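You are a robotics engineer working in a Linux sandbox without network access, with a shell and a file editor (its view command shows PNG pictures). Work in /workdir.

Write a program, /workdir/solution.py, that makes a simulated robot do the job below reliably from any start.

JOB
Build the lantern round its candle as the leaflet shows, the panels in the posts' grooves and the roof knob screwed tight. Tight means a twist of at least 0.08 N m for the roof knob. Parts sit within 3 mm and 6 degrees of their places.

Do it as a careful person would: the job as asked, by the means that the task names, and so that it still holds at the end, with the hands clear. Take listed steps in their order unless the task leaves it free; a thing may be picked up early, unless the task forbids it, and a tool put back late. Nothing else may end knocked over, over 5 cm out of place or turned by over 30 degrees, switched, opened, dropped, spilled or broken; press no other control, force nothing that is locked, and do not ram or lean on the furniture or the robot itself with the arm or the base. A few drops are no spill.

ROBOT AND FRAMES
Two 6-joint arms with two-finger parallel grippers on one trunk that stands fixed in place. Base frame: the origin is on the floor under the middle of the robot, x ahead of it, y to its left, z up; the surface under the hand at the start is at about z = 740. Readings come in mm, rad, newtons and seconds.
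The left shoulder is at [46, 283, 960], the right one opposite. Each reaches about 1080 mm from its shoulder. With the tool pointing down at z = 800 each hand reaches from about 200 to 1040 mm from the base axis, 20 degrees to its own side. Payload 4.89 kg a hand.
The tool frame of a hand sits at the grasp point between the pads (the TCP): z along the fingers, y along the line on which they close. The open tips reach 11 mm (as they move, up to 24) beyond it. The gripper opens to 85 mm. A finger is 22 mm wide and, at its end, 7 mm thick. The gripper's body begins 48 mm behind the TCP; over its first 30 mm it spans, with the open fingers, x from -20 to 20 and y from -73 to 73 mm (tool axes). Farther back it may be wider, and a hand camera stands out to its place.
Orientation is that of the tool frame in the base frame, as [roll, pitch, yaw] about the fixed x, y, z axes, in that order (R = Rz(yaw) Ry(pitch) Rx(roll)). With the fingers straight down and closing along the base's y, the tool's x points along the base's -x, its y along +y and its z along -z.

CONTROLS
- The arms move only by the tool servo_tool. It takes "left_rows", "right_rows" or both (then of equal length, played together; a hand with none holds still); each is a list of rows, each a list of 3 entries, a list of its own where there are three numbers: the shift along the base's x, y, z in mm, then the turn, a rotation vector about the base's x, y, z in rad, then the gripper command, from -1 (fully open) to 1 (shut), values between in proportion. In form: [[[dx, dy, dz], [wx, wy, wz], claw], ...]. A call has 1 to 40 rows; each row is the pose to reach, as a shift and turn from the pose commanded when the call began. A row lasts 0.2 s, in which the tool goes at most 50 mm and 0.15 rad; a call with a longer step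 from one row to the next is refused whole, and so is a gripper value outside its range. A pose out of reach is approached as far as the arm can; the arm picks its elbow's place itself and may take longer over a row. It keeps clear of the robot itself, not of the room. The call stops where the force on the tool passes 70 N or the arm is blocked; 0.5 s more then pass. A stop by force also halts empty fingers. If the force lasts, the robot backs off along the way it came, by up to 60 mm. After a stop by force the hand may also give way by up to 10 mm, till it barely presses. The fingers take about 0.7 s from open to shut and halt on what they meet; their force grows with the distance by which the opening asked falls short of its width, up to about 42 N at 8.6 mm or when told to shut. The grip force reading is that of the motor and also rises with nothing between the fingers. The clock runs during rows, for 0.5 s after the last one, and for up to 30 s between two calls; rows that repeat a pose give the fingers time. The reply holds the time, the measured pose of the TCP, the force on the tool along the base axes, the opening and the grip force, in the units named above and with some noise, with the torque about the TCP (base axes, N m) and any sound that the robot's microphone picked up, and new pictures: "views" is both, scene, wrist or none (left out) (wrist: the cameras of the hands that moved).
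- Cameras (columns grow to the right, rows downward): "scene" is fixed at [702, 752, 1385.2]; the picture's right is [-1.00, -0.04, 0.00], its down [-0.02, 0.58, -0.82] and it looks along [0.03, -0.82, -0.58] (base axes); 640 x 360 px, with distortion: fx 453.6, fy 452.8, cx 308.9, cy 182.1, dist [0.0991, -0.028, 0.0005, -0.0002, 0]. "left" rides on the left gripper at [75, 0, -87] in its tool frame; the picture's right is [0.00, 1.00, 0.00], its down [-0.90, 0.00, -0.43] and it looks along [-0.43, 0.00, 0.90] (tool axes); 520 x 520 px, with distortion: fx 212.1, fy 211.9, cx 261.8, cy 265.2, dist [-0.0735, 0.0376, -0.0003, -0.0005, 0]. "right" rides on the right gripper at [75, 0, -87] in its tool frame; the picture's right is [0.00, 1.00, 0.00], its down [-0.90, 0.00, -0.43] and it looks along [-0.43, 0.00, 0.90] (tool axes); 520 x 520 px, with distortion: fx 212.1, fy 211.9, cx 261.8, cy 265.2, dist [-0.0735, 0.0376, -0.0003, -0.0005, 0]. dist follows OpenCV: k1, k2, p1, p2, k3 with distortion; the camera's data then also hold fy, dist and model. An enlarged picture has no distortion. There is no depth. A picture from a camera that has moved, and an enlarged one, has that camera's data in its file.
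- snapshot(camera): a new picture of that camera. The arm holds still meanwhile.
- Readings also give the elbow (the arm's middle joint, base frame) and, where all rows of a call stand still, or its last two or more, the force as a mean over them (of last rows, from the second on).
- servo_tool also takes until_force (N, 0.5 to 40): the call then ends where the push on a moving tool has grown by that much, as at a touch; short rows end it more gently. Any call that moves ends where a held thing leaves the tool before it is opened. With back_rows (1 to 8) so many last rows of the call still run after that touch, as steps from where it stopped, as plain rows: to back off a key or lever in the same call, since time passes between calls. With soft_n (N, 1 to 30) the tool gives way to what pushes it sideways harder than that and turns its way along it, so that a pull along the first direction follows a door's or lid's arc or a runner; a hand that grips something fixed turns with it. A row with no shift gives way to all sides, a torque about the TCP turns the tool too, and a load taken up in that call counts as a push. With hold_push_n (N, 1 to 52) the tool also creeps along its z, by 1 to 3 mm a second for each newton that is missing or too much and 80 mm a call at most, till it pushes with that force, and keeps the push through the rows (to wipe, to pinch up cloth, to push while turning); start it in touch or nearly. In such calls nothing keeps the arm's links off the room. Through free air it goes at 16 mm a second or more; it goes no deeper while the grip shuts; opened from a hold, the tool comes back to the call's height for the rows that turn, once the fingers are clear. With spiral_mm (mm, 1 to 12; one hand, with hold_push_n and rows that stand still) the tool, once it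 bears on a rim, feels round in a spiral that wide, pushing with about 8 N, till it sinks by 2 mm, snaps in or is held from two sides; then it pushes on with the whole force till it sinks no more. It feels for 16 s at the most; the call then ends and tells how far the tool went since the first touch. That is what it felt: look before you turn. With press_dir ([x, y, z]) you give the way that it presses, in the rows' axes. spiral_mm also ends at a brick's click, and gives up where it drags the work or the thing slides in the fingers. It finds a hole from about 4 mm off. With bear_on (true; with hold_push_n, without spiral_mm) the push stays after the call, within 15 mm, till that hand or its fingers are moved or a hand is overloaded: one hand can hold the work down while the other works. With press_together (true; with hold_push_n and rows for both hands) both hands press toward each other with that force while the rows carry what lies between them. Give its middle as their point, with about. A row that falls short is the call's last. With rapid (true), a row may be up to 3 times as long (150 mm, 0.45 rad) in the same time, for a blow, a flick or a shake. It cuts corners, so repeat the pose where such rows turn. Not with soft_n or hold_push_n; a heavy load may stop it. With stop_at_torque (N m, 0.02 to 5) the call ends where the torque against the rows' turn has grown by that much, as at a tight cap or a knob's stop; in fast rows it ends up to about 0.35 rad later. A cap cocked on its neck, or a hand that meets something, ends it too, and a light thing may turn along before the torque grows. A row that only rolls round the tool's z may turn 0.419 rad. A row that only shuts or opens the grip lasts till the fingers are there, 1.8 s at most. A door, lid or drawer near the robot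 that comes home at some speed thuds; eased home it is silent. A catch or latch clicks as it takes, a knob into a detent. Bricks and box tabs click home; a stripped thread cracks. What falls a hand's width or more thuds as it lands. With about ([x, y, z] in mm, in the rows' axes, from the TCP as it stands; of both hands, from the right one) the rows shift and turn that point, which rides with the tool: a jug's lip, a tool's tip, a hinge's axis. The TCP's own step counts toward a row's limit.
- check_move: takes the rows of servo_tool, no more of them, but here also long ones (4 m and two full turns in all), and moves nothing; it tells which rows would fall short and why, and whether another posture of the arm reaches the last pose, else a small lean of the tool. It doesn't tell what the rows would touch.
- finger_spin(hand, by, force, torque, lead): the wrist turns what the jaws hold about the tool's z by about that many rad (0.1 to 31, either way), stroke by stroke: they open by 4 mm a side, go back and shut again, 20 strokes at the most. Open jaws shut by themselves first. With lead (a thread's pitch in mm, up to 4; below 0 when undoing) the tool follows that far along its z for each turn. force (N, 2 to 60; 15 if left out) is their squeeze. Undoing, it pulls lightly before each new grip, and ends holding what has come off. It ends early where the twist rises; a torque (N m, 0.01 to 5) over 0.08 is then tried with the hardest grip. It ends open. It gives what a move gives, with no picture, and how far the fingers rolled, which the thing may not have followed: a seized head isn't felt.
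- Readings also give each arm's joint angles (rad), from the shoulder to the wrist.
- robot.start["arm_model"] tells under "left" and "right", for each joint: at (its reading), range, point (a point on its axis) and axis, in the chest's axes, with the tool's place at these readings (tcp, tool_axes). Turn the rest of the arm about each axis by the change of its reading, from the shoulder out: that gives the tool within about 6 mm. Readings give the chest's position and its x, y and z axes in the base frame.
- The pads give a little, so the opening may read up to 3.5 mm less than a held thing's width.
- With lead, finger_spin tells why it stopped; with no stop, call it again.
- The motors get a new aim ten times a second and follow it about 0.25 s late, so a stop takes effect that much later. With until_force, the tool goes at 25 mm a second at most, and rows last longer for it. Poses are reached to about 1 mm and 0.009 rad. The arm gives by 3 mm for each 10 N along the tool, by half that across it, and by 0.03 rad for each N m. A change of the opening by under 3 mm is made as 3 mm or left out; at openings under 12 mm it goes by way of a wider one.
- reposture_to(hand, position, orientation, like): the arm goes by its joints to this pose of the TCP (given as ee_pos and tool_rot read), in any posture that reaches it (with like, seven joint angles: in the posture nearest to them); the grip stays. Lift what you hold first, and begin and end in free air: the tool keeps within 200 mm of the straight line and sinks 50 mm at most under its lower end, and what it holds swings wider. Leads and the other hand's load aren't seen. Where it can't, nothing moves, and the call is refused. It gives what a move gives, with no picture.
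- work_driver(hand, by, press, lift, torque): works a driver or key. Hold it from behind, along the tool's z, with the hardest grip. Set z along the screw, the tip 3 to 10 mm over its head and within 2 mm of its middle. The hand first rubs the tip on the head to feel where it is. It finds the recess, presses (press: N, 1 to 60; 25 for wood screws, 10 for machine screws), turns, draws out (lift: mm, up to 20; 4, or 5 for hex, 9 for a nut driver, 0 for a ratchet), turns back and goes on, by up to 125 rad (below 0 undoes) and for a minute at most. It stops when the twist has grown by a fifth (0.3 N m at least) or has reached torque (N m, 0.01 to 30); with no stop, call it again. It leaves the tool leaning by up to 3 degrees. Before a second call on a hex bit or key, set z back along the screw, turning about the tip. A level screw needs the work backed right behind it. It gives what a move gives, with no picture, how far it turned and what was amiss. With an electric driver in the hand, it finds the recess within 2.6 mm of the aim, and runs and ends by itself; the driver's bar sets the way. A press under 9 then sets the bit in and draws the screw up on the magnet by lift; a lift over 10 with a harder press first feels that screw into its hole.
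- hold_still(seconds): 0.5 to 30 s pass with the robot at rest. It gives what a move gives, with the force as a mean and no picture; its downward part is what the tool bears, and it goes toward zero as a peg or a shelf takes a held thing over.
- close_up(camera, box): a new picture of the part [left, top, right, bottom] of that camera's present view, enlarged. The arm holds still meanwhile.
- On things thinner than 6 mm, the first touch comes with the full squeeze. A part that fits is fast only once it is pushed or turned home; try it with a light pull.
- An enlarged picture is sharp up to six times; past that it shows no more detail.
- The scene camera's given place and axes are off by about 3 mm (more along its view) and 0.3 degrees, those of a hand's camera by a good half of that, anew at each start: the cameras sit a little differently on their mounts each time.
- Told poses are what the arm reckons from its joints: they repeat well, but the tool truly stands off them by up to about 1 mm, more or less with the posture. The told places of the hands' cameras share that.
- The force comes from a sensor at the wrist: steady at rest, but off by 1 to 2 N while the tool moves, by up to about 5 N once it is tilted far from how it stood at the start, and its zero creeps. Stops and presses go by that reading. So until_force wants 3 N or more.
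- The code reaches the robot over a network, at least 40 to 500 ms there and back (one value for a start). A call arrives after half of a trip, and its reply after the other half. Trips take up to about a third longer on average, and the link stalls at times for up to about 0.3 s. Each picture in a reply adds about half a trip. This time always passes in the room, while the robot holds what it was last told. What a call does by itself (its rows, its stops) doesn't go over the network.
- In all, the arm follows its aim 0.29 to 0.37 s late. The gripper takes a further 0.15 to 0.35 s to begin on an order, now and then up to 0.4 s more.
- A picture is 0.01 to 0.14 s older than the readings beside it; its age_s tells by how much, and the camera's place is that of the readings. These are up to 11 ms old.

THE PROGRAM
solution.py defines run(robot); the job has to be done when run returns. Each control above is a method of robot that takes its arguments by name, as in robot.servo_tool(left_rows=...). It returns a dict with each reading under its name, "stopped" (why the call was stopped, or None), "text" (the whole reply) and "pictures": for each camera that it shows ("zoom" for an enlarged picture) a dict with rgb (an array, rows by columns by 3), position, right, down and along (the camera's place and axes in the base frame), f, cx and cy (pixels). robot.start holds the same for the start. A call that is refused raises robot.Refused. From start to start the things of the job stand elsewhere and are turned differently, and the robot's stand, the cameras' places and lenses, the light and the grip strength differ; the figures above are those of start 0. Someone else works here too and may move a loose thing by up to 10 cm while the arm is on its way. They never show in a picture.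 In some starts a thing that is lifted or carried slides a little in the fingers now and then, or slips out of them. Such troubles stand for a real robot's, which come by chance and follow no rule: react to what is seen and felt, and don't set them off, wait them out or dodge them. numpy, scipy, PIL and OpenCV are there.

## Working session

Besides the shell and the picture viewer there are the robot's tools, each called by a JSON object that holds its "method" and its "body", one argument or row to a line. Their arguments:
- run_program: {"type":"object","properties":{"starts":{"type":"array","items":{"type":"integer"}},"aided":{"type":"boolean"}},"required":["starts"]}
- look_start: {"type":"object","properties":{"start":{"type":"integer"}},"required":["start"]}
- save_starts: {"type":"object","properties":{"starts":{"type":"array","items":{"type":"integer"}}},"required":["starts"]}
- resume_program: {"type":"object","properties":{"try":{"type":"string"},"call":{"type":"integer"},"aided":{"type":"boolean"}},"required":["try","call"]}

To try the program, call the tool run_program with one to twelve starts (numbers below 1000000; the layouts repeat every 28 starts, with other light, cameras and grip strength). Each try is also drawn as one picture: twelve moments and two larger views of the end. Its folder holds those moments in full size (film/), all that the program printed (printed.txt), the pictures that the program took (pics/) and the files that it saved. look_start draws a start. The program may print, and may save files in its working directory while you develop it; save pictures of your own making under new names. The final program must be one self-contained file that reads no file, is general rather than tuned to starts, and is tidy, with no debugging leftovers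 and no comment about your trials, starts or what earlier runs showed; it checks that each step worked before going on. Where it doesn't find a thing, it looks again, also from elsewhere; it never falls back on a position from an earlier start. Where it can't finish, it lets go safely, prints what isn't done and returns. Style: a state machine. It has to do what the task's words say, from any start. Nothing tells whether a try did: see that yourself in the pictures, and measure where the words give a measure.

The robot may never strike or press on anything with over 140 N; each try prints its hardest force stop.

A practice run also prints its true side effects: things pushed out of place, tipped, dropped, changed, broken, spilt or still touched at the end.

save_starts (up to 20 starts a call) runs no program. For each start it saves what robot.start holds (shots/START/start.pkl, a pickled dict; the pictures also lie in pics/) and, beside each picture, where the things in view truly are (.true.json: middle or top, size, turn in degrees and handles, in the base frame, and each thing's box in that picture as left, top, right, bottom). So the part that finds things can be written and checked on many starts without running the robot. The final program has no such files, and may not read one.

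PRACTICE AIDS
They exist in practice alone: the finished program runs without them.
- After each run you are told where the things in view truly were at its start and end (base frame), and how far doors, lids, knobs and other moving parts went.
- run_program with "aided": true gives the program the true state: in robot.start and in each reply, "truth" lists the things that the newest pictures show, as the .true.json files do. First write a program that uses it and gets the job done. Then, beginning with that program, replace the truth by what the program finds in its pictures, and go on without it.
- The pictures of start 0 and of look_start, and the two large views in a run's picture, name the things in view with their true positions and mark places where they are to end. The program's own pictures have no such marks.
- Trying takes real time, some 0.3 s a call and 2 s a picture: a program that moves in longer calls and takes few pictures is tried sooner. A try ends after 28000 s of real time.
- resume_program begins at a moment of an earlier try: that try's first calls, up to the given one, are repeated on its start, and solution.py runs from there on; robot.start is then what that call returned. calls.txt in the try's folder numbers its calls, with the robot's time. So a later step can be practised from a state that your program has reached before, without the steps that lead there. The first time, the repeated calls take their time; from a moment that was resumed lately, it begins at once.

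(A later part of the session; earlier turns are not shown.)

{"method": "run_program", "body": {
  "starts": [0,31,34,35,36],
  "aided": true
}}

```text
start 0: the program ran to its end; ended at 384 s after 254 calls; force stops 0; side effects: lantern post1 is still touched; picture: runs/017_start0/film.png
truly, at the start (base frame, mm): candle dish middle [868.0, -291.0, 757.0], turned -163.0 degrees; pillar candle middle [884.0, -463.0, 787.0], turned 74.0 degrees; corner post middle [852.0, 163.0, 823.0], turned -90.0 degrees; crossed panel middle [770.0, 300.0, 810.0], turned -90.0 degrees; corner post middle [852.0, 97.0, 823.0], turned -180.0 degrees; crossed panel middle [820.0, 300.0, 810.0], turned -90.0 degrees; corner post middle [918.0, 163.0, 823.0], turned 0.0 degrees; crossed panel middle [870.0, 300.0, 810.0], turned -90.0 degrees; corner post middle [918.0, 97.0, 823.0], turned -90.0 degrees; crossed panel middle [920.0, 300.0, 810.0], turned -90.0 degrees; top frame middle [718.0, 127.0, 758.0], turned -90.0 degrees; lantern roof middle [725.0, -255.0, 792.0], turned -90.0 degrees; cupola dome middle [925.0, -370.0, 756.0], turned -168.0 degrees; roof knob middle [818.0, -466.0, 762.0], turned -101.0 degrees; lantern work board middle [785.0, -65.0, 754.0], turned -90.0 degrees; lantern base middle [775.0, -65.0, 764.0], turned -90.0 degrees
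truly, at the end (base frame, mm): candle dish middle [775.0, -65.0, 781.0], turned -163.0 degrees; pillar candle middle [775.0, -65.0, 816.0], turned 77.0 degrees; corner post middle [852.0, 163.0, 823.0], turned -90.0 degrees; crossed panel middle [770.0, 300.0, 810.0], turned -90.0 degrees; corner post middle [833.0, -124.0, 832.0], turned 90.0 degrees; crossed panel middle [820.0, 300.0, 810.0], turned -90.0 degrees; corner post middle [918.0, 163.0, 823.0], turned 0.0 degrees; crossed panel middle [870.0, 300.0, 810.0], turned -90.0 degrees; corner post middle [918.0, 97.0, 823.0], turned -90.0 degrees; crossed panel middle [920.0, 300.0, 810.0], turned -90.0 degrees; top frame middle [718.0, 127.0, 758.0], turned -90.0 degrees; lantern roof middle [725.0, -255.0, 792.0], turned -90.0 degrees; cupola dome middle [925.0, -370.0, 756.0], turned -168.0 degrees; roof knob middle [818.0, -466.0, 762.0], turned -101.0 degrees; lantern base middle [775.0, -66.0, 764.0], turned -90.0 degrees; lantern work board middle [785.0, -65.0, 754.0], turned -90.0 degrees
Trouble: the post does not come down on its seat
Trouble: the post does not come down on its seat
Trouble: the post does not come down on its seat
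Trouble: the post does not come down on its seat
END 254 calls 101 pics t384 r562 built 3

start 31: the program ran to its end; ended at 1075 s after 491 calls; force stops 0; side effects: none; picture: runs/017_start31/film.png
truly, at the start (base frame, mm): candle dish middle [930.0, -165.0, 757.0], turned -90.0 degrees; pillar candle middle [930.0, -255.0, 787.0], turned -90.0 degrees; corner post middle [902.0, 213.0, 823.0], turned -90.0 degrees; crossed panel middle [820.0, 350.0, 810.0], turned -90.0 degrees; corner post middle [902.0, 147.0, 823.0], turned -180.0 degrees; crossed panel middle [870.0, 350.0, 810.0], turned -90.0 degrees; corner post middle [968.0, 213.0, 823.0], turned 0.0 degrees; crossed panel middle [920.0, 350.0, 810.0], turned -90.0 degrees; corner post middle [968.0, 147.0, 823.0], turned -90.0 degrees; crossed panel middle [970.0, 350.0, 810.0], turned -90.0 degrees; top frame middle [768.0, 177.0, 758.0], turned -90.0 degrees; lantern roof middle [775.0, -205.0, 792.0], turned -90.0 degrees; cupola dome middle [906.0, -351.0, 756.0], turned 81.0 degrees; roof knob middle [832.0, -426.0, 762.0], turned -154.0 degrees; lantern base middle [825.0, -15.0, 764.0], turned -90.0 degrees
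truly, at the end (base frame, mm): candle dish middle [825.0, -14.0, 781.0], turned -49.0 degrees; pillar candle middle [825.0, -14.0, 816.0], turned -91.0 degrees; corner post middle [767.0, 43.0, 831.0], turned -89.0 degrees; crossed panel middle [883.0, -15.0, 836.0], turned 90.0 degrees; corner post middle [883.0, -73.0, 831.0], turned 90.0 degrees; crossed panel middle [825.0, 43.0, 836.0], turned -180.0 degrees; corner post middle [767.0, -73.0, 831.0], turned 1.0 degrees; crossed panel middle [767.0, -15.0, 836.0], turned 90.0 degrees; corner post middle [883.0, 43.0, 831.0], turned -180.0 degrees; crossed panel middle [825.0, -73.0, 836.0], turned 0.0 degrees; top frame middle [825.0, -15.0, 904.0], turned -89.0 degrees; lantern roof middle [825.0, -15.0, 948.0], turned -89.0 degrees; cupola dome middle [825.0, -15.0, 974.0], turned 73.0 degrees; roof knob middle [825.0, -15.0, 994.0], turned 149.0 degrees
Trouble: the dome has left the fingers
END 491 calls 174 pics t1074 r1371 built 15

start 34: the program ran to its end; ended at 339 s after 199 calls; force stops 0; side effects: none; picture: runs/017_start34/film.png
truly, at the start (base frame, mm): candle dish middle [924.0, -171.0, 757.0], turned 127.0 degrees; pillar candle middle [804.0, -276.0, 787.0], turned -65.0 degrees; corner post middle [852.0, 263.0, 823.0], turned -90.0 degrees; crossed panel middle [770.0, 400.0, 810.0], turned -90.0 degrees; corner post middle [852.0, 197.0, 823.0], turned -180.0 degrees; crossed panel middle [820.0, 400.0, 810.0], turned -90.0 degrees; corner post middle [918.0, 263.0, 823.0], turned 0.0 degrees; crossed panel middle [870.0, 400.0, 810.0], turned -90.0 degrees; corner post middle [918.0, 197.0, 823.0], turned -90.0 degrees; crossed panel middle [920.0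, 400.0, 810.0], turned -90.0 degrees; top frame middle [718.0, 227.0, 758.0], turned -90.0 degrees; lantern roof middle [725.0, -155.0, 792.0], turned -90.0 degrees; cupola dome middle [780.0, -376.0, 756.0], turned 52.0 degrees; roof knob middle [935.0, -276.0, 762.0], turned 1.0 degrees; lantern base middle [775.0, 35.0, 764.0], turned -90.0 degrees; lantern work board middle [785.0, 35.0, 754.0], turned -90.0 degrees
truly, at the end (base frame, mm): candle dish middle [775.0, 35.0, 781.0], turned 128.0 degrees; pillar candle middle [804.0, -276.0, 787.0], turned -65.0 degrees; corner post middle [852.0, 263.0, 823.0], turned -90.0 degrees; crossed panel middle [770.0, 400.0, 810.0], turned -90.0 degrees; corner post middle [852.0, 197.0, 823.0], turned -180.0 degrees; crossed panel middle [820.0, 400.0, 810.0], turned -90.0 degrees; corner post middle [918.0, 263.0, 823.0], turned 0.0 degrees; crossed panel middle [870.0, 400.0, 810.0], turned -90.0 degrees; corner post middle [918.0, 197.0, 823.0], turned -90.0 degrees; crossed panel middle [920.0, 400.0, 810.0], turned -90.0 degrees; top frame middle [718.0, 227.0, 758.0], turned -90.0 degrees; lantern roof middle [725.0, -155.0, 792.0], turned -90.0 degrees; cupola dome middle [780.0, -376.0, 756.0], turned 52.0 degrees; roof knob middle [935.0, -276.0, 762.0], turned 1.0 degrees; lantern base middle [775.0, 35.0, 764.0], turned -90.0 degrees; lantern work board middle [785.0, 35.0, 754.0], turned -90.0 degrees
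Trouble: the dish has not stayed in its place
Trouble: the dish is not to be found
Trouble: the dish is not to be found
Trouble: the dish is not to be found
END 199 calls 100 pics t339 r372 built 1

start 35: the program ran to its end; ended at 180 s after 78 calls; force stops 0; side effects: none; picture: runs/017_start35/film.png
truly, at the start (base frame, mm): candle dish middle [953.0, -438.0, 757.0], turned 95.0 degrees; pillar candle middle [907.0, -586.0, 787.0], turned 67.0 degrees; corner post middle [852.0, 63.0, 823.0], turned -90.0 degrees; crossed panel middle [770.0, 200.0, 810.0], turned -90.0 degrees; corner post middle [852.0, -3.0, 823.0], turned -180.0 degrees; crossed panel middle [820.0, 200.0, 810.0], turned -90.0 degrees; corner post middle [918.0, 63.0, 823.0], turned 0.0 degrees; crossed panel middle [870.0, 200.0, 810.0], turned -90.0 degrees; corner post middle [918.0, -3.0, 823.0], turned -90.0 degrees; crossed panel middle [920.0, 200.0, 810.0], turned -90.0 degrees; top frame middle [718.0, 27.0, 758.0], turned -90.0 degrees; lantern roof middle [725.0, -355.0, 792.0], turned -90.0 degrees; cupola dome middle [850.0, -407.0, 756.0], turned 55.0 degrees; roof knob middle [829.0, -588.0, 762.0], turned -167.0 degrees; lantern base middle [775.0, -165.0, 764.0], turned -90.0 degrees; lantern work board middle [785.0, -165.0, 754.0], turned -90.0 degrees
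truly, at the end (base frame, mm): candle dish middle [953.0, -438.0, 757.0], turned 95.0 degrees; pillar candle middle [907.0, -586.0, 787.0], turned 67.0 degrees; corner post middle [852.0, 63.0, 823.0], turned -90.0 degrees; crossed panel middle [770.0, 200.0, 810.0], turned -90.0 degrees; corner post middle [852.0, -3.0, 823.0], turned -180.0 degrees; crossed panel middle [820.0, 200.0, 810.0], turned -90.0 degrees; corner post middle [918.0, 63.0, 823.0], turned 0.0 degrees; crossed panel middle [870.0, 200.0, 810.0], turned -90.0 degrees; corner post middle [918.0, -3.0, 823.0], turned -90.0 degrees; crossed panel middle [920.0, 200.0, 810.0], turned -90.0 degrees; top frame middle [718.0, 27.0, 758.0], turned -90.0 degrees; lantern roof middle [725.0, -355.0, 792.0], turned -90.0 degrees; cupola dome middle [850.0, -407.0, 756.0], turned 55.0 degrees; roof knob middle [829.0, -588.0, 762.0], turned -167.0 degrees; lantern base middle [775.0, -165.0, 764.0], turned -90.0 degrees; lantern work board middle [785.0, -165.0, 754.0], turned -90.0 degrees
Trouble: the dish is not to be found
END 78 calls 45 pics t179 r218 built 1

start 36: the program ran to its end; ended at 1039 s after 474 calls; force stops 0; side effects: none; picture: runs/017_start36/film.png
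truly, at the start (base frame, mm): candle dish middle [880.0, -215.0, 757.0], turned -90.0 degrees; pillar candle middle [916.0, -317.0, 787.0], turned -131.0 degrees; corner post middle [852.0, 163.0, 823.0], turned -90.0 degrees; crossed panel middle [770.0, 300.0, 810.0], turned -90.0 degrees; corner post middle [852.0, 97.0, 823.0], turned -180.0 degrees; crossed panel middle [820.0, 300.0, 810.0], turned -90.0 degrees; corner post middle [918.0, 163.0, 823.0], turned 0.0 degrees; crossed panel middle [870.0, 300.0, 810.0], turned -90.0 degrees; corner post middle [918.0, 97.0, 823.0], turned -90.0 degrees; crossed panel middle [920.0, 300.0, 810.0], turned -90.0 degrees; top frame middle [718.0, 127.0, 758.0], turned -90.0 degrees; lantern roof middle [725.0, -255.0, 792.0], turned -90.0 degrees; cupola dome middle [710.0, -424.0, 756.0], turned 147.0 degrees; roof knob middle [848.0, -490.0, 762.0], turned 117.0 degrees; lantern base middle [775.0, -65.0, 764.0], turned -90.0 degrees; lantern work board middle [785.0, -65.0, 754.0], turned -90.0 degrees
truly, at the end (base frame, mm): candle dish middle [775.0, -65.0, 781.0], turned -90.0 degrees; pillar candle middle [775.0, -65.0, 816.0], turned -135.0 degrees; corner post middle [833.0, -7.0, 831.0], turned 180.0 degrees; crossed panel middle [833.0, -65.0, 836.0], turned 90.0 degrees; corner post middle [833.0, -123.0, 831.0], turned 90.0 degrees; crossed panel middle [717.0, -65.0, 836.0], turned 90.0 degrees; corner post middle [717.0, -123.0, 831.0], turned 0.0 degrees; crossed panel middle [776.0, -7.0, 836.0], turned -180.0 degrees; corner post middle [717.0, -7.0, 831.0], turned -90.0 degrees; crossed panel middle [775.0, -123.0, 836.0], turned -180.0 degrees; top frame middle [775.0, -65.0, 904.0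], turned -90.0 degrees; lantern roof middle [776.0, -64.0, 948.0], turned -90.0 degrees; cupola dome middle [775.0, -64.0, 974.0], turned 144.0 degrees; roof knob middle [776.0, -64.0, 994.0], turned 60.0 degrees
END 474 calls 168 pics t1038 r1333 built 15
```

```bash
cd /workdir; f=runs/017_start36/log.txt; awk '/==== dish/,0' $f | grep -v "^    v\|^\[" | cut -c1-135 | sed 's/ T\[.*//' | awk '/==== top frame/{p=1} p' ; echo; awk '/==== top frame/,0' $f | grep "^    v" | cut -c1-125
```

```text
==================== top frame left [714.9 189.4 776.1] yaw 0 lean 10 -> [772.8  -2.4 922.1] yaw 0 lean 10
        TRUE panel [717.0, -64.0, 836.0] yaw 90.0 tilt 0 | off [ 0.9 -2.6 -3.5] 0.3 mine tilt 0.0
        TRUE top frame [718.0, 126.0, 772.0] yaw -90.0 tilt 0 | off [ 0.5 -2.5  0. ] -0.2 mine tilt 0.2
        TRUE top frame [718.0, 126.0, 772.0] yaw -90.0 tilt 0 | off [ 0.7 -1.3 -0.4] -0.0 mine tilt 0.2
        TRUE top frame [774.0, -64.0, 925.0] yaw -90.0 tilt 0 | off [ 0.4 -0.5 -0.1] -0.1 mine tilt 0.2
        TRUE panel [833.0, -65.0, 836.0] yaw 90.0 tilt 0 | off [ 0.  -0.8 -3.5] 0.1 mine tilt 0.0
        TRUE post [833.0, -123.0, 831.0] yaw 91.0 tilt 0 | off [ 0.3 -0.6  0. ] 2.3 mine tilt 0.0
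        TRUE panel [717.0, -64.0, 836.0] yaw 90.0 tilt 0 | off [ 0.2 -2.  -3.5] 0.5 mine tilt 0.0
        TRUE panel [775.0, -7.0, 836.0] yaw 180.0 tilt 0 | off [ 2.8 -0.7 -3.5] 0.2 mine tilt 0.0
        TRUE panel [774.0, -123.0, 836.0] yaw 180.0 tilt 0 | off [-1.8 -1.3 -3.5] 0.3 mine tilt 0.0
        TRUE top frame [776.0, -65.0, 913.0] yaw -90.0 tilt 0 | off [ 0.6 -0.9 -0.1] -0.1 mine tilt 0.2
      feel 9.5 STOP rel [0.36 0.33 0.72] y0.2 t[ 0.1 -0.1] F[0.  1.3 0.5]
      feel 7.2 STOP rel [0.31 0.43 0.71] y0.2 t[ 0.2 -0.1] F[0.  0.8 0.8]
        TRUE panel [775.0, -123.0, 836.0] yaw 180.0 tilt 0 | off [-0.6 -1.4 -3.5] 0.3 mine tilt 0.0
        TRUE top frame [776.0, -65.0, 904.0] yaw -90.0 tilt 0 | off [ 0.9 -1.5  0. ] -0.1 mine tilt 0.0
==================== roof right [ 723.9 -254.3  817.8] yaw 0 lean 10 -> [773.3 -63.5 973.8] yaw 0 lean 10
        TRUE candle [775.0, -65.0, 816.0] yaw -135.0 tilt 0 | off [-0.7 -1.6 -0.5] 0.0 mine tilt 0.0
        TRUE panel [833.0, -65.0, 836.0] yaw 90.0 tilt 0 | off [-0.9 -0.7 -3.5] 0.1 mine tilt 0.0
        TRUE post [833.0, -123.0, 831.0] yaw 91.0 tilt 0 | off [-0.7 -0.4  0. ] 2.3 mine tilt 0.0
        TRUE panel [717.0, -64.0, 836.0] yaw 90.0 tilt 0 | off [-0.7 -1.8 -3.5] 0.5 mine tilt 0.0
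        TRUE panel [775.0, -7.0, 836.0] yaw 180.0 tilt 0 | off [ 1.9 -0.6 -3.5] 0.2 mine tilt 0.0
        TRUE panel [775.0, -123.0, 836.0] yaw 180.0 tilt 0 | off [-1.7 -1.1 -3.5] 0.3 mine tilt 0.0
        TRUE roof [725.0, -255.0, 805.0] yaw -90.0 tilt 0 | off [-0.6 -0.4 -0.3] 0.2 mine tilt 0.3
        TRUE post [833.0, -7.0, 831.0] yaw 180.0 tilt 0 | off [-0.5 -0.5  0. ] -1.6 mine tilt 0.0
        TRUE panel [833.0, -65.0, 836.0] yaw 90.0 tilt 0 | off [-0.7 -0.4 -3.5] 0.0 mine tilt 0.0
        TRUE panel [717.0, -64.0, 836.0] yaw 90.0 tilt 0 | off [-0.5 -1.4 -3.5] 0.4 mine tilt 0.0
        TRUE panel [775.0, -7.0, 836.0] yaw 180.0 tilt 0 | off [ 2.2 -0.2 -3.5] 0.1 mine tilt 0.0
        TRUE roof [775.0, -64.0, 971.0] yaw -90.0 tilt 0 | off [-1.1 -0.4  0.2] 0.0 mine tilt 0.0
        TRUE roof [775.0, -64.0, 959.0] yaw -90.0 tilt 0 | off [-1.5 -0.4  0.1] 0.1 mine tilt 0.0
      feel 9.5 free rel [0.35 0.07 1.48] y-0.2 t[-0. -0.] F[0.2 0.  0.2]
      feel 8.0 STOP rel [0.01 0.27 0.08] y-0.2 t[ 0.1 -0. ] F[-0.2  0.4  0.8]
==================== dome right [ 709.6 -423.5  773. ] yaw -0 lean 10 -> [774.6 -63.5 991. ] yaw -0 lean 10
        TRUE dome [711.0, -424.0, 770.0] yaw 144.0 tilt 0 | off [-1.2 -0.7 -0.1] 0.0 mine tilt 0.6
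        TRUE dome [775.0, -64.0, 1012.0] yaw 144.0 tilt 0 | off [-0.9 -0.3 -0.6] 0.0 mine tilt 0.2
        TRUE post [833.0, -7.0, 831.0] yaw 180.0 tilt 0 | off [-0.1 -0.7  0. ] -1.7 mine tilt 0.0
        TRUE post [833.0, -123.0, 831.0] yaw 91.0 tilt 0 | off [-0.3 -0.4  0. ] 2.2 mine tilt 0.0
        TRUE panel [717.0, -64.0, 836.0] yaw 90.0 tilt 0 | off [-0.2 -1.5 -3.5] 0.3 mine tilt 0.0
        TRUE panel [775.0, -7.0, 836.0] yaw 180.0 tilt 0 | off [ 2.6 -0.3 -3.5] 0.1 mine tilt 0.0
        TRUE dome [776.0, -64.0, 1001.0] yaw 144.0 tilt 0 | off [-0.6 -0.4 -0.1] 0.0 mine tilt 0.2
      feel 9.5 free rel [-0.34 -0.44 17.52] y-0.0 t[-0.1  0.2] F[0.2 0.3 1.6]
      feel 11.5 free rel [-0.24 -0.54  6.42] y-0.0 t[-0.1  0.2] F[0.3 0.2 2.1]
      feel 12.9 STOP rel [ 0.28 -0.29  0.73] y-0.0 t[-0.4  0.1] F[-0.1  0.5  2.9]
==================== knob right [ 849.5 -489.7  775.2] yaw -40 lean 0 -> [ 775.7  -63.5 1013.2] yaw 40 lean 0
        TRUE knob [848.0, -490.0, 776.0] yaw 116.0 tilt 0 | off [-1.5 -0.3  0. ] 0.0 mine tilt 0.1
        TRUE knob [775.0, -65.0, 1019.0] yaw -164.0 tilt 0 | off [-0.8 -1.4  0.1] 0.0 mine tilt 0.2
        TRUE post [833.0, -123.0, 831.0] yaw 91.0 tilt 0 | off [ 0.6 -0.4  0. ] 2.3 mine tilt 0.0
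        TRUE panel [717.0, -64.0, 836.0] yaw 90.0 tilt 0 | off [ 0.6 -1.7 -3.5] 0.4 mine tilt 0.0
        TRUE panel [775.0, -123.0, 836.0] yaw 180.0 tilt 0 | off [-0.4 -1.  -3.5] 0.2 mine tilt 0.0
        TRUE knob [775.0, -65.0, 1007.0] yaw -164.0 tilt 0 | off [-0.7 -1.4 -0. ] 0.0 mine tilt 0.2
      feel 9.5 STOP rel [0.2  0.32 0.01] y0.1 t[0.2 0.1] F[-0.4  0.7  2.1]
      feel 6.5 STOP rel [0.2  0.32 0.01] y0.1 t[0.2 0.1] F[-0.5  0.1  2.1]
      >> 925.1 ['fingers rolled: 18.675', 'strokes: 7']
time_s: 925.1
left_ee_pos: [460.1, 328.3, 1079.1]
left_tool_rot: [3.138, -0.002, -3.14]
left_wrist_force: [0.2, 0.8, -0.6]
left_mean force: [0.54, 0.64, -0.57]
left_ft_torque: [-0.12, 0.06, 0.01]
left_grip_width: 51.5
left_finger_force: 0.1
left_joint angles: [-0.105, -0.237, 0.0, 1.941, 1.702, 1.574, -0.103]
left_elbow: [-38.9, 403.1, 1372.8]
right_ee_pos: [775.9, -63.2, 1009.9]
right_tool_rot: [-3.14, 0.005, 0.881]
right_wrist_force: [-0.2, 0.2, 1.3]
right_mean force: [-0.54, -0.02, 1.2]
right_ft_torque: [-0.02, -0.01, -0.02]
right_grip_width: 39.1
right_finger_force: 0.0
right_joint angles: [0.293, 0.777, 0.0, 0.82, 1.592, 1.571, 2.555]
right_elbow: [343.0, -327.1, 1262.9]
chest position: [-0.1, 0.2, 960.0]
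chest axes: [[1.0, 0.0, 0.0], [0.0, 1.0, 0.0], [0.0, 0.0, 1.0]]
fingers rolled: 18.675
strokes: 7
      >> 990.1 ['fingers rolled: 15.708', 'strokes: 6']
time_s: 990.1
left_ee_pos: [460.1, 328.3, 1079.1]
left_tool_rot: [3.138, -0.002, -3.14]
left_wrist_force: [1.1, 1.0, -0.8]
left_mean force: [0.51, 0.86, -0.52]
left_ft_torque: [-0.15, 0.17, -0.01]
left_grip_width: 51.5
left_finger_force: 0.1
left_joint angles: [-0.105, -0.237, 0.0, 1.941, 1.702, 1.574, -0.103]
left_elbow: [-38.9, 403.1, 1372.8]
right_ee_pos: [776.5, -62.9, 1008.0]
right_tool_rot: [-3.138, -0.005, 0.883]
right_wrist_force: [-0.8, -0.5, 1.4]
right_mean force: [-0.8, -0.42, 1.23]
right_ft_torque: [0.08, -0.12, 0.0]
right_grip_width: 39.1
right_finger_force: 0.0
right_joint angles: [0.293, 0.773, 0.0, 0.833, 1.609, 1.566, 2.552]
right_elbow: [342.0, -328.0, 1263.9]
chest position: [-0.1, 0.2, 960.0]
chest axes: [[1.0, 0.0, 0.0], [0.0, 1.0, 0.0], [0.0, 0.0, 1.0]]
fingers rolled: 15.708
strokes: 6
        TRUE panel [717.0, -65.0, 836.0] yaw 90.0 tilt 0 | off [ 0.6 -2.7 -3.5] 0.4 mine tilt 0.0
        TRUE knob [776.0, -64.0, 995.0] yaw 27.0 tilt 0 | off [ 0.7 -1.  -5. ] 0.0 mine tilt 0.2
      >> 1028.8 ['fingers rolled: 5.376', 'strokes: 4', 'stopped: the twist at the wrist rose to the torque asked for']
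time_s: 1028.8
left_ee_pos: [460.1, 328.2, 1079.1]
left_tool_rot: [3.138, -0.002, -3.14]
left_wrist_force: [0.4, 0.9, -0.2]
left_mean force: [0.51, 1.08, -0.33]
left_ft_torque: [-0.13, 0.05, -0.01]
left_grip_width: 51.5
left_finger_force: 0.2
left_joint angles: [-0.105, -0.237, 0.0, 1.941, 1.702, 1.574, -0.103]
left_elbow: [-38.9, 403.1, 1372.8]
right_ee_pos: [776.6, -63.5, 1008.2]
right_tool_rot: [3.133, 0.005, 2.47]
right_wrist_force: [-0.8, 0.1, 0.8]
right_mean force: [-0.71, 0.09, 0.91]
right_ft_torque: [-0.01, -0.11, -0.01]
right_grip_width: 40.0
right_finger_force: 0.1
right_joint angles: [0.293, 0.768, 0.0, 0.846, 1.623, 1.569, 0.965]
right_elbow: [340.0, -328.1, 1266.0]
chest position: [-0.1, 0.2, 960.0]
chest axes: [[1.0, 0.0, 0.0], [0.0, 1.0, 0.0], [0.0, 0.0, 1.0]]
fingers rolled: 5.376
strokes: 4
stopped: the twist at the wrist rose to the torque asked for
        TRUE panel [776.0, -7.0, 836.0] yaw -180.0 tilt 0 | off [ 4.2 -0.5 -3.5] 0.2 mine tilt 0.0
        TRUE knob [776.0, -64.0, 994.0] yaw 60.0 tilt 0 | off [ 0.7 -1.  -6. ] 0.0 mine tilt 0.2
END 474 calls 168 pics t1038 r1333 built 15

    v131 lantern 0.70 n3 d[-0.49 -0.29  0.  ] r[ 0.   0.  -0.1] at [773.97 -63.11 749.  ] y0.1 t[0. 0.]
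    v131 post 0.92 n3 d[0.19 0.06 0.  ] r[ 0.   0.  -0.2] at [ 716.19 -121.24  761.  ] y0.3 t[0. 0.]
    v131 post 0.80 n3 d[ 0.1  -0.24  0.  ] r[ 0.   0.  -0.9] at [ 832.3  -121.37  761.  ] y88.9 t[0. 0.]
    v131 post 0.76 n3 d[-0.44  0.15  0.  ] r[0.  0.  2.2] at [831.97  -5.04 761.  ] y-178.2 t[0. 0.]
    v131 post 0.92 n3 d[-0.51  0.46  0.  ] r[0.  0.  0.1] at [716.07  -5.04 761.  ] y-89.9 t[0. 0.]
    v132 top_frame 0.74 n3 d[ 0.49 -0.16 -0.  ] r[ 0.  0. -0.] at [717.44 128.66 749.  ] y0.1 t[-0.  0.]
    v134 top_frame 0.66 n3 d[ 0.07 -0.49  0.  ] r[-0. -0.  0.] at [717.5  128.16 749.  ] y0.2 t[-0. -0.]
    v135 top_frame 0.74 n6 d[ 0.12 -1.22  0.57] r[-0.   0.1 -0.2] at [717.35 127.42 763.23] y0.1 t[ 0.2 -0.2]
    v136 top_frame 0.75 n6 d[ 0.73 -0.66 -3.16] r[-1.5 -0.3 -0.4] at [717.75 127.6  761.06] y-0.2 t[-0.1  1.3]
    v137 top_frame 0.72 n6 d[-0.04 -0.07  0.31] r[0.4 0.  0. ] at [774.03 -63.37 915.97] y0.1 t[-0.2 -0.5]
    v138 top_frame 0.80 n6 d[ 0.65  0.85 -3.59] r[-0.   0.1 -0. ] at [774.69 -62.56 912.52] y0.1 t[-0.1 -0. ]
    v137 lantern 0.75 n3 d[ 0.68 -0.8   0.  ] r[ 0.   0.  -0.2] at [774.65 -63.91 749.  ] y-0.2 t[0. 0.]
    v139 top_frame 0.73 n3 d[0.03 0.16 0.1 ] r[0. 0. 0.] at [775.07 -63.9  904.36] y0.2 t[ 0.2 -0. ]
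    v140 top_frame 0.80 n6 d[ 0.74  0.77 -4.46] r[-1.9 -0.3 -0.3] at [775.56 -63.73 901.87] y-0.1 t[-0.1  1.9]
    v139 lantern 0.82 n3 d[-0.12  0.05  0.  ] r[ 0.  0. -0.] at [774.53 -63.86 749.  ] y-0.2 t[0. 0.]
    v141 top_frame 0.69 n3 d[ 0.44  0.39 -0.  ] r[0.  0.  0.3] at [775.14 -63.53 895.  ] y0.1 t[0. 0.]
    v142 lantern 0.70 n3 d[ 1.06 -0.23  0.  ] r[0. 0. 0.] at [775.59 -64.09 749.  ] y-0.1 t[0. 0.]
    v142 top_frame 0.60 n3 d[ 0.08 -0.09 -0.  ] r[ 0.   0.  -0.1] at [776.28 -63.85 895.  ] y-0.0 t[0. 0.]
    v143 roof 0.82 n3 d[ 0.19 -0.09  0.  ] r[ 0.   0.  -0.3] at [ 725.94 -254.38  749.  ] y0.0 t[-0.  0.]
    v145 roof 0.89 n3 d[-0.21  0.17 -0.  ] r[ 0.   0.  -0.1] at [ 725.73 -254.21  749.  ] y-0.0 t[-0.  0.]
    v146 roof 0.88 n6 d[ 0.01 -0.11  0.33] r[-0.1  0.3 -0.1] at [ 725.5  -254.68  762.53] y-0.0 t[0.4 0.1]
    v147 roof 0.88 n6 d[ 0.16 -0.18 -0.14] r[ 0.1 -0.2  0. ] at [776.17 -63.64 928.12] y0.0 t[-0.1 -0. ]
    v147 lantern 0.97 n3 d[-0.22 -0.33  0.  ] r[0.  0.  0.1] at [775.37 -64.42 749.  ] y-0.1 t[0. 0.]
    v148 roof 0.83 n3 d[ 0.03  0.03 -0.06] r[0. 0. 0.] at [776.54 -63.65 916.02] y-0.0 t[-0. -0.]
    v148 lantern 0.95 n3 d[0.12 0.12 0.  ] r[0. 0. 0.] at [775.48 -64.3  749.  ] y-0.0 t[0. 0.]
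    v149 roof 0.83 n3 d[-0.08  0.58  0.  ] r[ 0.   0.  -0.1] at [776.09 -63.48 905.  ] y0.0 t[0. 0.]
    v150 lantern 0.77 n3 d[0.09 0.08 0.  ] r[0. 0. 0.] at [775.57 -64.22 749.  ] y-0.0 t[0. 0.]
    v150 roof 0.69 n3 d[ 0.11 -0.02  0.  ] r[ 0.  0. -0.] at [776.29 -63.42 905.  ] y0.0 t[0. 0.]
    v151 dome 0.74 n2 d[ 0.35  0.16 -0.  ] r[0. 0. 0.] at [ 711.37 -423.36  749.  ] y0.0 t[-0.  0.]
    v153 dome 0.70 n2 d[-0.01  0.07 -0.  ] r[0. 0. 0.] at [ 711.36 -423.28  749.  ] y0.0 t[-0.  0.]
    v154 dome 0.96 n6 d[0.77 0.16 0.37] r[-0.  -0.6 -0. ] at [ 712.35 -423.41  763.08] y0.0 t[-0.6  0. ]
    v155 dome 0.90 n6 d[-0.2  -0.05  0.1 ] r[0.1 0.  0. ] at [ 775.91  -63.86 1005.78] y0.0 t[-0.1  0.1]
    v155 lantern 0.76 n3 d[ 0.16 -0.18  0.  ] r[ 0.  0. -0.] at [775.73 -64.4  749.  ] y-0.0 t[0. 0.]
    v156 dome 0.90 n3 d[-0.05  0.02  0.1 ] r[0. 0. 0.] at [776.58 -63.67 994.2 ] y0.0 t[-0.2  0.2]
    v156 lantern 0.82 n3 d[-0.71  0.1   0.  ] r[0. 0. 0.] at [775.03 -64.3  749.  ] y-0.0 t[0. 0.]
    v157 dome 0.76 n2 d[ 0.65 -0.13 -0.  ] r[0. 0. 0.] at [776.4  -63.62 967.  ] y-0.0 t[0. 0.]
    v158 lantern 0.62 n3 d[0.12 0.14 0.  ] r[0. 0. 0.] at [775.14 -64.17 749.  ] y-0.0 t[0. 0.]
    v158 roof 0.73 n3 d[ 0.09  0.01 -0.  ] r[0.  0.  0.1] at [775.95 -63.35 905.  ] y0.1 t[0. 0.]
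    v159 knob 0.90 n2 d[-0.15 -0.17  0.  ] r[0. 0. 0.] at [ 849.33 -489.92  749.  ] y-80.0 t[-0.  0.]
    v161 knob 0.90 n2 d[ 0.21 -0.03  0.  ] r[0. 0. 0.] at [ 849.54 -489.94  749.  ] y-80.0 t[-0.  0.]
    v162 knob 0.94 n6 d[ 0.01  0.65 -0.16] r[ 0.  -0.1  0. ] at [ 849.35 -489.75  762.99] y-79.9 t[-0. -0.]
    v163 knob 0.83 n6 d[-0.08  0.11 -0.09] r[-0.  0. -0.] at [ 775.58  -63.64 1005.91] y0.1 t[0.2 0.1]
    v163 lantern 0.70 n3 d[-0.15  0.15  0.  ] r[0.  0.  0.1] at [775.   -64.02 749.  ] y0.1 t[0. 0.]
    v164 knob 0.92 n3 d[-0.    0.01 -0.02] r[0. 0. 0.] at [775.7  -63.72 994.1 ] y0.1 t[0.2 0.1]
    v164 lantern 0.68 n3 d[-0.7  -0.17  0.  ] r[ 0.   0.  -0.2] at [774.29 -64.19 749.  ] y-0.1 t[0. 0.]
    v168 knob 0.93 n2 d[ 1.62 -0.81 -0.  ] r[0. 0. 0.] at [776.72 -64.18 981.  ] y-0.1 t[0. 0.]
```

View /workdir/runs/017_start36/film.png

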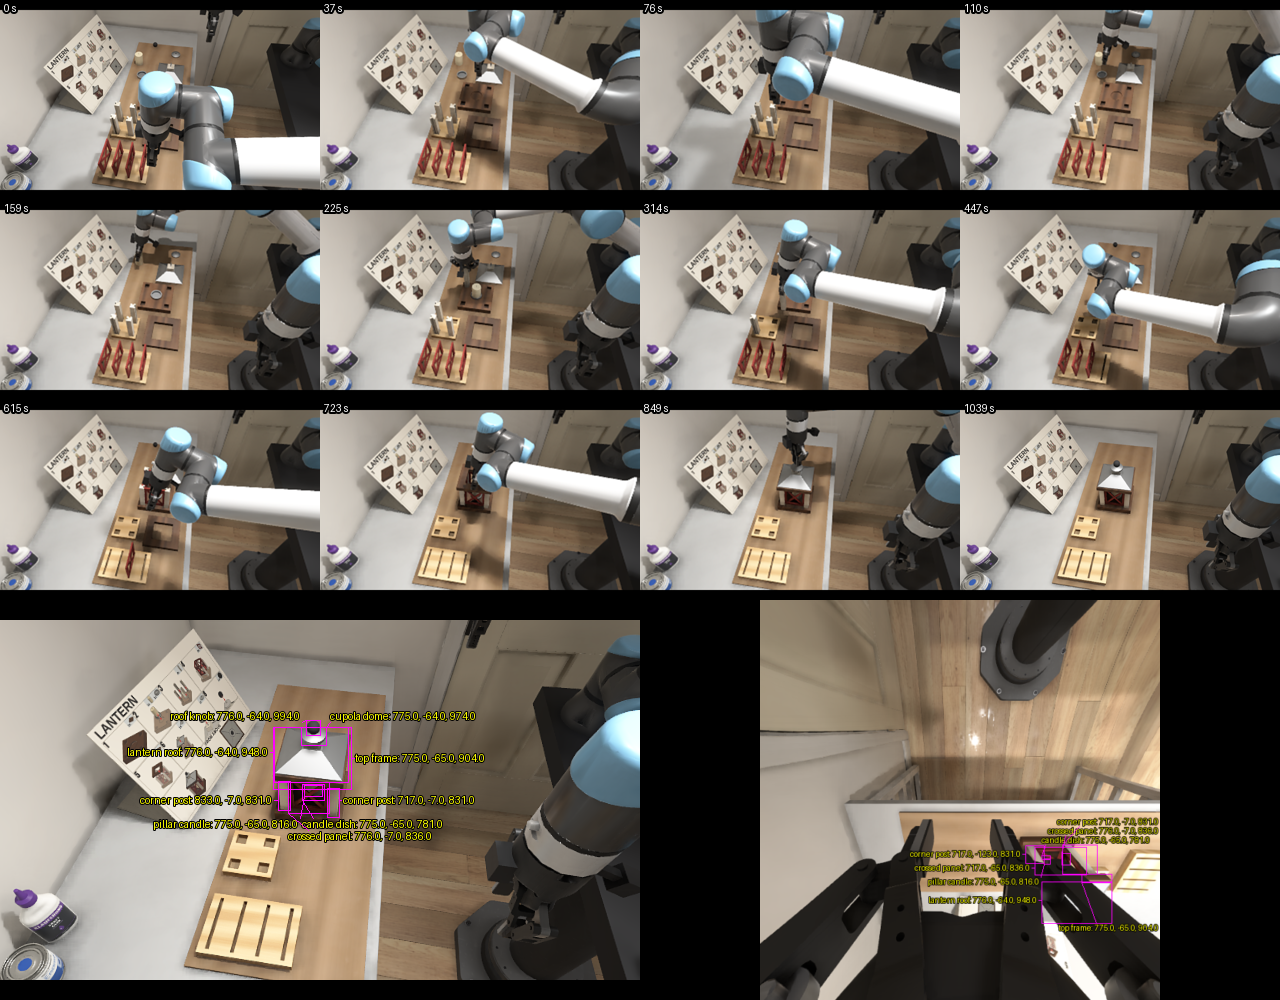

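```bash
cd /workdir; for s in 36 31; do f=runs/017_start$s/log.txt; awk '/==== panel/{p=1} /==== top frame/{p=0} p' $f | grep  "feel\|====\|TRUE panel.*\(8[3-9][0-9]\|9[0-9][0-9]\).0\] yaw" | grep -v "\-3\.5\]" | cut -c1-135 | sed 's/ T\[.*//' ; done; echo; awk '/==== post/,0' runs/017_start0/log.txt | head -40 | cut -c1-135
```

```text
==================== panel left [769.1 295.4 874.5] yaw 90 lean 30 -> [832.7 -56.5 903.5] yaw -90 lean 30
        TRUE panel [770.0, 300.0, 838.0] yaw -90.0 tilt 0 | off [ 0.9 -1.2 -0.2] -0.6 mine tilt 0.2
        TRUE panel [833.0, -64.0, 973.0] yaw 90.0 tilt 0 | off [ 0.6 -1.  -0.3] -0.2 mine tilt 0.1
        TRUE panel [833.0, -67.0, 966.0] yaw 90.0 tilt 4 | off [ 0.1 -1.2  0.6] -0.2 mine tilt 4.6
      feel 9.5 free rel [  2.18   0.06 117.14] y0.1 t[-4.6 -0. ] F[0.2 0.4 1.8]
        TRUE panel [833.0, -71.0, 958.0] yaw 90.0 tilt 4 | off [-0.4 -1.9  0.6] -0.2 mine tilt 4.6
      feel 9.5 free rel [ -1.73  -0.69 108.43] y0.1 t[-4.6 -0.1] F[0.  0.1 1.6]
      feel 102.1 free rel [-0.17 -0.44  5.36] y0.1 t[-0.   0.1] F[0.  0.2 2.3]
      feel 11.9 STOP rel [-0.17 -0.26 -3.04] y0.2 t[-0.   0.2] F[ 0.5 -0.5  3. ]
==================== panel left [919.3 298.1 874.5] yaw 90 lean 20 -> [ 770.6 -120.8  903.5] yaw 0 lean 20
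        TRUE panel [920.0, 300.0, 838.0] yaw -90.0 tilt 0 | off [ 0.7 -1.2 -0.5] -0.5 mine tilt 0.4
        TRUE panel [774.0, -123.0, 974.0] yaw 180.0 tilt 0 | off [ 0.2 -2.   0.2] -0.2 mine tilt 0.3
        TRUE panel [777.0, -123.0, 965.0] yaw 180.0 tilt 4 | off [ 1.1 -1.8 -0.4] 0.0 mine tilt 4.4
      feel 9.5 free rel [ -1.95   0.24 116.67] y-0.2 t[ 4.4 -0. ] F[0.4 0.5 0. ]
        TRUE panel [833.0, -65.0, 837.0] yaw 90.0 tilt 0 | off [ 1.3 -1.6 -2.5] -0.1 mine tilt 0.0
        TRUE panel [781.0, -123.0, 957.0] yaw 180.0 tilt 4 | off [ 0.3 -1.4  0.2] 0.0 mine tilt 4.5
      feel 9.5 free rel [  2.39  -0.16 109.04] y-0.0 t[ 4.4 -0.1] F[ 0.4  0.8 -0.3]
      feel 102.3 free rel [0.1 0.2 5.1] y-0.1 t[ 0.1 -0.1] F[ 0.   0.7 -0.2]
      feel 11.6 STOP rel [-0.05  0.3  -3.11] y-0.1 t[ 0.2 -0.1] F[0.9 1.  0.8]
==================== panel left [868.7 301.7 872.2] yaw 90 lean 0 -> [773.6  -5.2 901.2] yaw -0 lean 0
        TRUE panel [870.0, 300.0, 838.0] yaw -90.0 tilt 0 | off [0.3 0.2 0.3] -0.2 mine tilt 1.3
        TRUE panel [776.0, -7.0, 974.0] yaw -180.0 tilt 1 | off [ 0.6 -1.3  0.3] -0.1 mine tilt 1.2
        TRUE panel [777.0, -7.0, 965.0] yaw -180.0 tilt 5 | off [-0.3 -1.7 -0.2] -0.1 mine tilt 4.6
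      feel 9.5 free rel [  1.63  -0.05 116.65] y0.0 t[-4.6 -0. ] F[ 0.2  0.7 -0.2]
        TRUE panel [781.0, -7.0, 957.0] yaw -180.0 tilt 5 | off [ 0.8 -2.2 -0.2] -0.1 mine tilt 4.7
      feel 9.5 free rel [ -2.13   0.21 108.8 ] y-0.0 t[-4.7  0. ] F[ 0.   1.1 -0.4]
      feel 101.9 free rel [-0.24  0.08  5.91] y-0.0 t[0.  0.3] F[-0.3  1.1 -0.4]
      feel 12.4 STOP rel [ 0.06 -0.03 -2.99] y0.0 t[0.  0.3] F[0.6 0.9 0.6]
==================== panel left [819.2 301.6 872.2] yaw 90 lean 0 -> [716.4 -63.7 901.2] yaw -90 lean 0
==================== panel left [819.6 294.  872.2] yaw 90 lean 0 -> [716.6 -62.8 901.2] yaw -90 lean 0
        TRUE panel [820.0, 300.0, 838.0] yaw -90.0 tilt 0 | off [ 1.2  1.4 -0.4] -0.8 mine tilt 0.7
        TRUE panel [716.0, -66.0, 971.0] yaw 89.0 tilt 1 | off [ 0.8  0.2 -2.2] 0.0 mine tilt 1.3
        TRUE panel [716.0, -66.0, 963.0] yaw 90.0 tilt 6 | off [-0.1 -0.9 -2.2] 0.1 mine tilt 4.7
      feel 9.5 free rel [ -1.76   0.1  116.85] y0.0 t[ 4.7 -0.3] F[0.2 1.  0. ]
        TRUE panel [717.0, -71.0, 955.0] yaw 90.0 tilt 6 | off [ 0.2 -0.9 -2.2] 0.1 mine tilt 4.6
      feel 9.5 free rel [  1.93   0.04 108.85] y0.1 t[ 4.7 -0.3] F[-0.3  1.1 -0.5]
      feel 101.7 free rel [0.67 0.15 6.13] y0.2 t[-0.1 -0.1] F[-0.1  0.2  0. ]
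      feel 12.6 STOP rel [1.05 0.25 0.04] y0.2 t[-0.3 -0.1] F[0.7 0.8 1.5]
==================== panel left [819.3 343.1 873.9] yaw 90 lean 38 -> [882.3  -6.8 902.9] yaw -90 lean 38
        TRUE panel [820.0, 350.0, 838.0] yaw -90.0 tilt 0 | off [ 0.8 -0.5 -0.7] -0.1 mine tilt 0.3
        TRUE panel [883.0, -15.0, 973.0] yaw 90.0 tilt 0 | off [ 0.8  0.1 -0.5] -0.2 mine tilt 0.4
        TRUE panel [883.0, -17.0, 965.0] yaw 90.0 tilt 4 | off [ 0.6 -0.2 -0.4] -0.2 mine tilt 4.4
      feel 9.5 free rel [  1.02   0.5  116.59] y0.1 t[-4.4  0. ] F[0.7 0.5 0.3]
        TRUE panel [883.0, -20.0, 956.0] yaw 90.0 tilt 4 | off [ 1.3 -0.2 -0.7] -0.2 mine tilt 4.4
      feel 9.5 free rel [ -1.88  -0.09 108.58] y0.1 t[-4.4  0. ] F[0.9 0.6 0. ]
      feel 101.7 free rel [ 0.16 -0.52  6.41] y0.1 t[-0.1  0.1] F[0.7 0.7 0.4]
      feel 12.9 STOP rel [-0.26 -0.6  -2.69] y0.1 t[-0.   0.1] F[1.2 0.6 1.5]
==================== panel left [869.3 348.3 873.8] yaw 90 lean 10 -> [821.7  44.  902.8] yaw 0 lean 10
        TRUE panel [870.0, 350.0, 838.0] yaw -90.0 tilt 0 | off [ 1.  -0.9 -0.1] -0.2 mine tilt 0.5
        TRUE panel [824.0, 43.0, 970.0] yaw 180.0 tilt 0 | off [ 1.7 -0.4 -4.1] -0.1 mine tilt 0.1
        TRUE panel [828.0, 42.0, 961.0] yaw -180.0 tilt 4 | off [ 1.9 -1.1 -4. ] -0.5 mine tilt 4.2
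      feel 9.5 free rel [  1.73  -0.14 117.13] y-0.1 t[-4.6 -0.2] F[ 0.3 -0.3 -0.1]
        TRUE panel [884.0, -15.0, 837.0] yaw 90.0 tilt 0 | off [ 2.2 -0.4 -2.5] -0.2 mine tilt 0.0
        TRUE panel [832.0, 43.0, 953.0] yaw 180.0 tilt 5 | off [ 1.6 -0.5 -3.9] -0.1 mine tilt 4.7
      feel 9.5 free rel [ -1.91  -0.01 108.38] y-0.3 t[-4.7 -0.2] F[-0.2  0.   0.3]
      feel 101.9 free rel [ 0.23 -0.12  6.11] y-0.3 t[0.  0.2] F[ 0.2 -0.2 -0.5]
      feel 12.6 STOP rel [-0.01  0.28  0.51] y-0.3 t[0.1 0.2] F[0.1 0.  0.8]
==================== panel left [969.7 355.  874.5] yaw -90 lean 20 -> [819.7 -72.6 903.5] yaw 0 lean 20
        TRUE panel [968.0, 350.0, 838.0] yaw -90.0 tilt 2 | off [ 1.2 -0.6  0.2] -0.2 mine tilt 2.4
        TRUE panel [824.0, -73.0, 973.0] yaw 0.0 tilt 0 | off [ 0.2 -1.1 -0.5] 0.1 mine tilt 0.2
        TRUE panel [828.0, -73.0, 965.0] yaw 0.0 tilt 5 | off [ 1.1 -0.5 -0.2] 0.1 mine tilt 4.4
      feel 9.5 free rel [ -1.93  -0.12 116.38] y-0.0 t[ 4.4 -0.1] F[ 0.   0.2 -0.5]
        TRUE panel [831.0, -73.0, 958.0] yaw 0.0 tilt 5 | off [ 1.  -0.5  0.2] 0.0 mine tilt 4.4
      feel 9.5 free rel [  1.59   0.09 108.67] y-0.0 t[ 4.4 -0.1] F[-0.6  0.3 -0.2]
      feel 102.1 free rel [ 0.04 -0.07  6.02] y0.1 t[0.1 0. ] F[-0.2  0.2 -0.4]
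      feel 12.5 STOP rel [-0.01  0.13 -2.67] y0.1 t[-0.  0.] F[-0.1  0.5  0.4]
==================== panel left [919.5 350.6 872.2] yaw 90 lean 0 -> [765.6 -14.4 901.2] yaw -90 lean 0
        TRUE panel [920.0, 350.0, 839.0] yaw -90.0 tilt 0 | off [ 0.3 -0.5  0.3] 0.4 mine tilt 0.2
        TRUE panel [767.0, -15.0, 971.0] yaw 90.0 tilt 0 | off [ 1.8 -0.1 -2.2] 0.6 mine tilt 0.4
        TRUE panel [767.0, -18.0, 963.0] yaw 90.0 tilt 4 | off [ 1.3 -0.5 -2.4] 0.0 mine tilt 4.5
      feel 9.5 free rel [ -1.24   0.13 117.06] y0.1 t[4.5 0.2] F[-0.2 -0.8  0.1]
        TRUE panel [768.0, -20.0, 955.0] yaw 90.0 tilt 4 | off [ 1.8  0.1 -2.4] 0.0 mine tilt 4.5
      feel 9.5 free rel [  1.24   0.11 108.7 ] y-0.0 t[4.5 0.2] F[ 0.2 -0.9 -0.1]
      feel 101.5 free rel [ 0.04 -0.02  6.71] y-0.0 t[ 0.  -0.1] F[-0.1 -0.6 -0.1]
      feel 13.2 STOP rel [ 0.2  -0.12 -0.89] y-0.0 t[ 0.2 -0.1] F[-0.1 -0.8  0.6]

==================== post right [847.9  96.7 893.4] yaw -0 lean 20 -> [ 833.1 -119.9  901.4] yaw -90 lean 20
[114 t184 r244] view_seat
    v059 lantern 0.91 n3 d[-0.36  0.16  0.  ] r[0. 0. 0.] at [774.77 -65.89 749.  ] y0.0 t[0. 0.]
[117 t190 r248] sight
    v060 post 0.97 n3 d[-0.07 -0.71  0.  ] r[-0.   0.   0.5] at [852.    95.94 753.  ] y-179.7 t[-0. -0.]
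[120 t194 r252] pick
    v062 post 0.95 n3 d[-0.21  0.27  0.  ] r[ 0.  -0.  -0.2] at [851.79  96.21 753.  ] y-179.9 t[-0. -0.]
    v063 post 0.98 n6 d[0.12 0.01 0.12] r[ 0.1 -0.3 -0.2] at [852.99  95.91 780.73] y179.9 t[-0.3 -0. ]
        TRUE post [852.0, 97.0, 851.0] yaw -180.0 tilt 0 | off [-0.7  0.9  0.2] 0.1 mine tilt 0.3
[128 t208 r262] bring
    v064 post 0.90 n6 d[-0.   -1.16  0.38] r[1.4 0.2 0. ] at [ 832.13 -121.65  794.21] y89.9 t[ 0.2 -1.3]
    v064 lantern 0.96 n3 d[-0.03  0.38  0.  ] r[ 0.   0.  -0.1] at [774.79 -65.46 749.  ] y-0.0 t[0. 0.]
        TRUE post [833.0, -123.0, 861.0] yaw 90.0 tilt 0 | off [ 0.6  0.5 -3.1] 0.1 mine tilt 1.4
[131 t214 r268] enter
    v065 post 0.97 n3 d[ 0.08 -0.17 -0.15] r[0. 0. 0.] at [ 833.06 -123.92  782.05] y89.9 t[0.2 0.1]
    v065 lantern 0.95 n3 d[ 0.04 -0.22  0.  ] r[ 0.  0. -0.] at [774.84 -65.67 749.  ] y-0.0 t[0. 0.]
        TRUE post [834.0, -123.0, 849.0] yaw 91.0 tilt 1 | off [ 0.6  0.8 -2.9] 1.1 mine tilt 0.3
      feel 9.5 free rel [ 1.02 -0.34 11.88] y-0.0 t[-0.3 -0.3] F[-0.5  2.3 -0.9] T[ 0.01 -0.05  0.02]
[135 t220 r282] lower
      feel 5.9 free rel [1.2  0.1  5.47] y-0.1 t[-0.4 -0.3] F[-0.6  2.6 -1.1] T[ 0.03 -0.01 -0.01]
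      feel 12.0 STOP rel [ 1.1  -0.17  3.6 ] y-0.0 t[-0.1 -0.2] F[-0.5  2.   0. ] T[-0.13 -0.12  0.04]
    v066 post 0.97 n3 d[-0.   -0.42 -0.  ] r[0. 0. 0.] at [ 832.98 -123.42  764.46] y89.9 t[ 0.2 -0. ]
    v066 lantern 1.00 n3 d[ 0.14 -0.05  0.  ] r[0. 0. 0.] at [774.98 -65.73 749.  ] y-0.0 t[0. 0.]
        TRUE post [833.0, -122.0, 831.0] yaw 90.0 tilt 1 | off [-0.2  1.3 -3.5] 0.1 mine tilt 0.3
      feel 12.1 STOP rel [ 0.6 -0.1  3.6] y-0.0 t[-0.3 -0.3] F[-0.6  2.2 -0.1] T[ 0.04 -0.05  0.01]
    v067 post 0.97 n3 d[-0.02 -0.06 -0.  ] r[0. 0. 0.] at [ 833.06 -123.42  764.6 ] y89.9 t[ 0.2 -0.2]
    v067 lantern 0.96 n3 d[0.09 0.11 0.  ] r[ 0.  0. -0.] at [775.08 -65.6  749.  ] y-0.1 t[0. 0.]
        TRUE post [833.0, -123.0, 831.0] yaw 90.0 tilt 1 | off [-0.3  0.6 -3.6] 0.1 mine tilt 0.4
      feel 13.4 STOP rel [0.24 0.13 3.7 ] y-0.0 t[-0.3 -0.3] F[-0.4  2.2  0.2] T[ 0.   -0.08  0.02]
    v068 post 0.97 n3 d[-0.04  0.03  0.  ] r[0. 0. 0.] at [ 832.98 -123.67  764.5 ] y89.9 t[ 0.2 -0.2]
    v068 lantern 0.98 n3 d[-0.13 -0.01  0.  ] r[0. 0. 0.] at [774.94 -65.63 749.  ] y-0.0 t[0. 0.]
      feel 15.5 STOP rel [-0.19 -0.38  3.19] y-0.0 t[-0.3 -0.2] F[0.3 1.8 0. ] T[ 0.02  0.04 -0.01]
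    v069 post 0.98 n3 d[-0.11  0.33  0.  ] r[0. 0. 0.] at [ 833.23 -123.88  764.32] y89.9 t[ 0.2 -0.2]
    v069 lantern 0.98 n3 d[0.18 0.11 0.  ] r[0. 0. 0.] at [775.09 -65.56 749.  ] y0.0 t[0. 0.]
        TRUE post [833.0, -123.0, 831.0] yaw 90.0 tilt 0 | off [-0.5  0.9 -3.2] 0.1 mine tilt 0.4
Trouble: the post does not come down on its seat
[148 t236 r316] recover
[149 t241 r323] survey
        TRUE post [724.0, -66.0, 1059.0] yaw -180.0 tilt 9 | off [-0.9  0.5 -3.5] 0.4 mine tilt 9.2
    v071 base 0.97 n3 d[ 0.02 -1.2   0.  ] r[ 0.   0.  -0.1] at [775.11 -66.76 749.  ] y-0.1 t[0. 0.]
```

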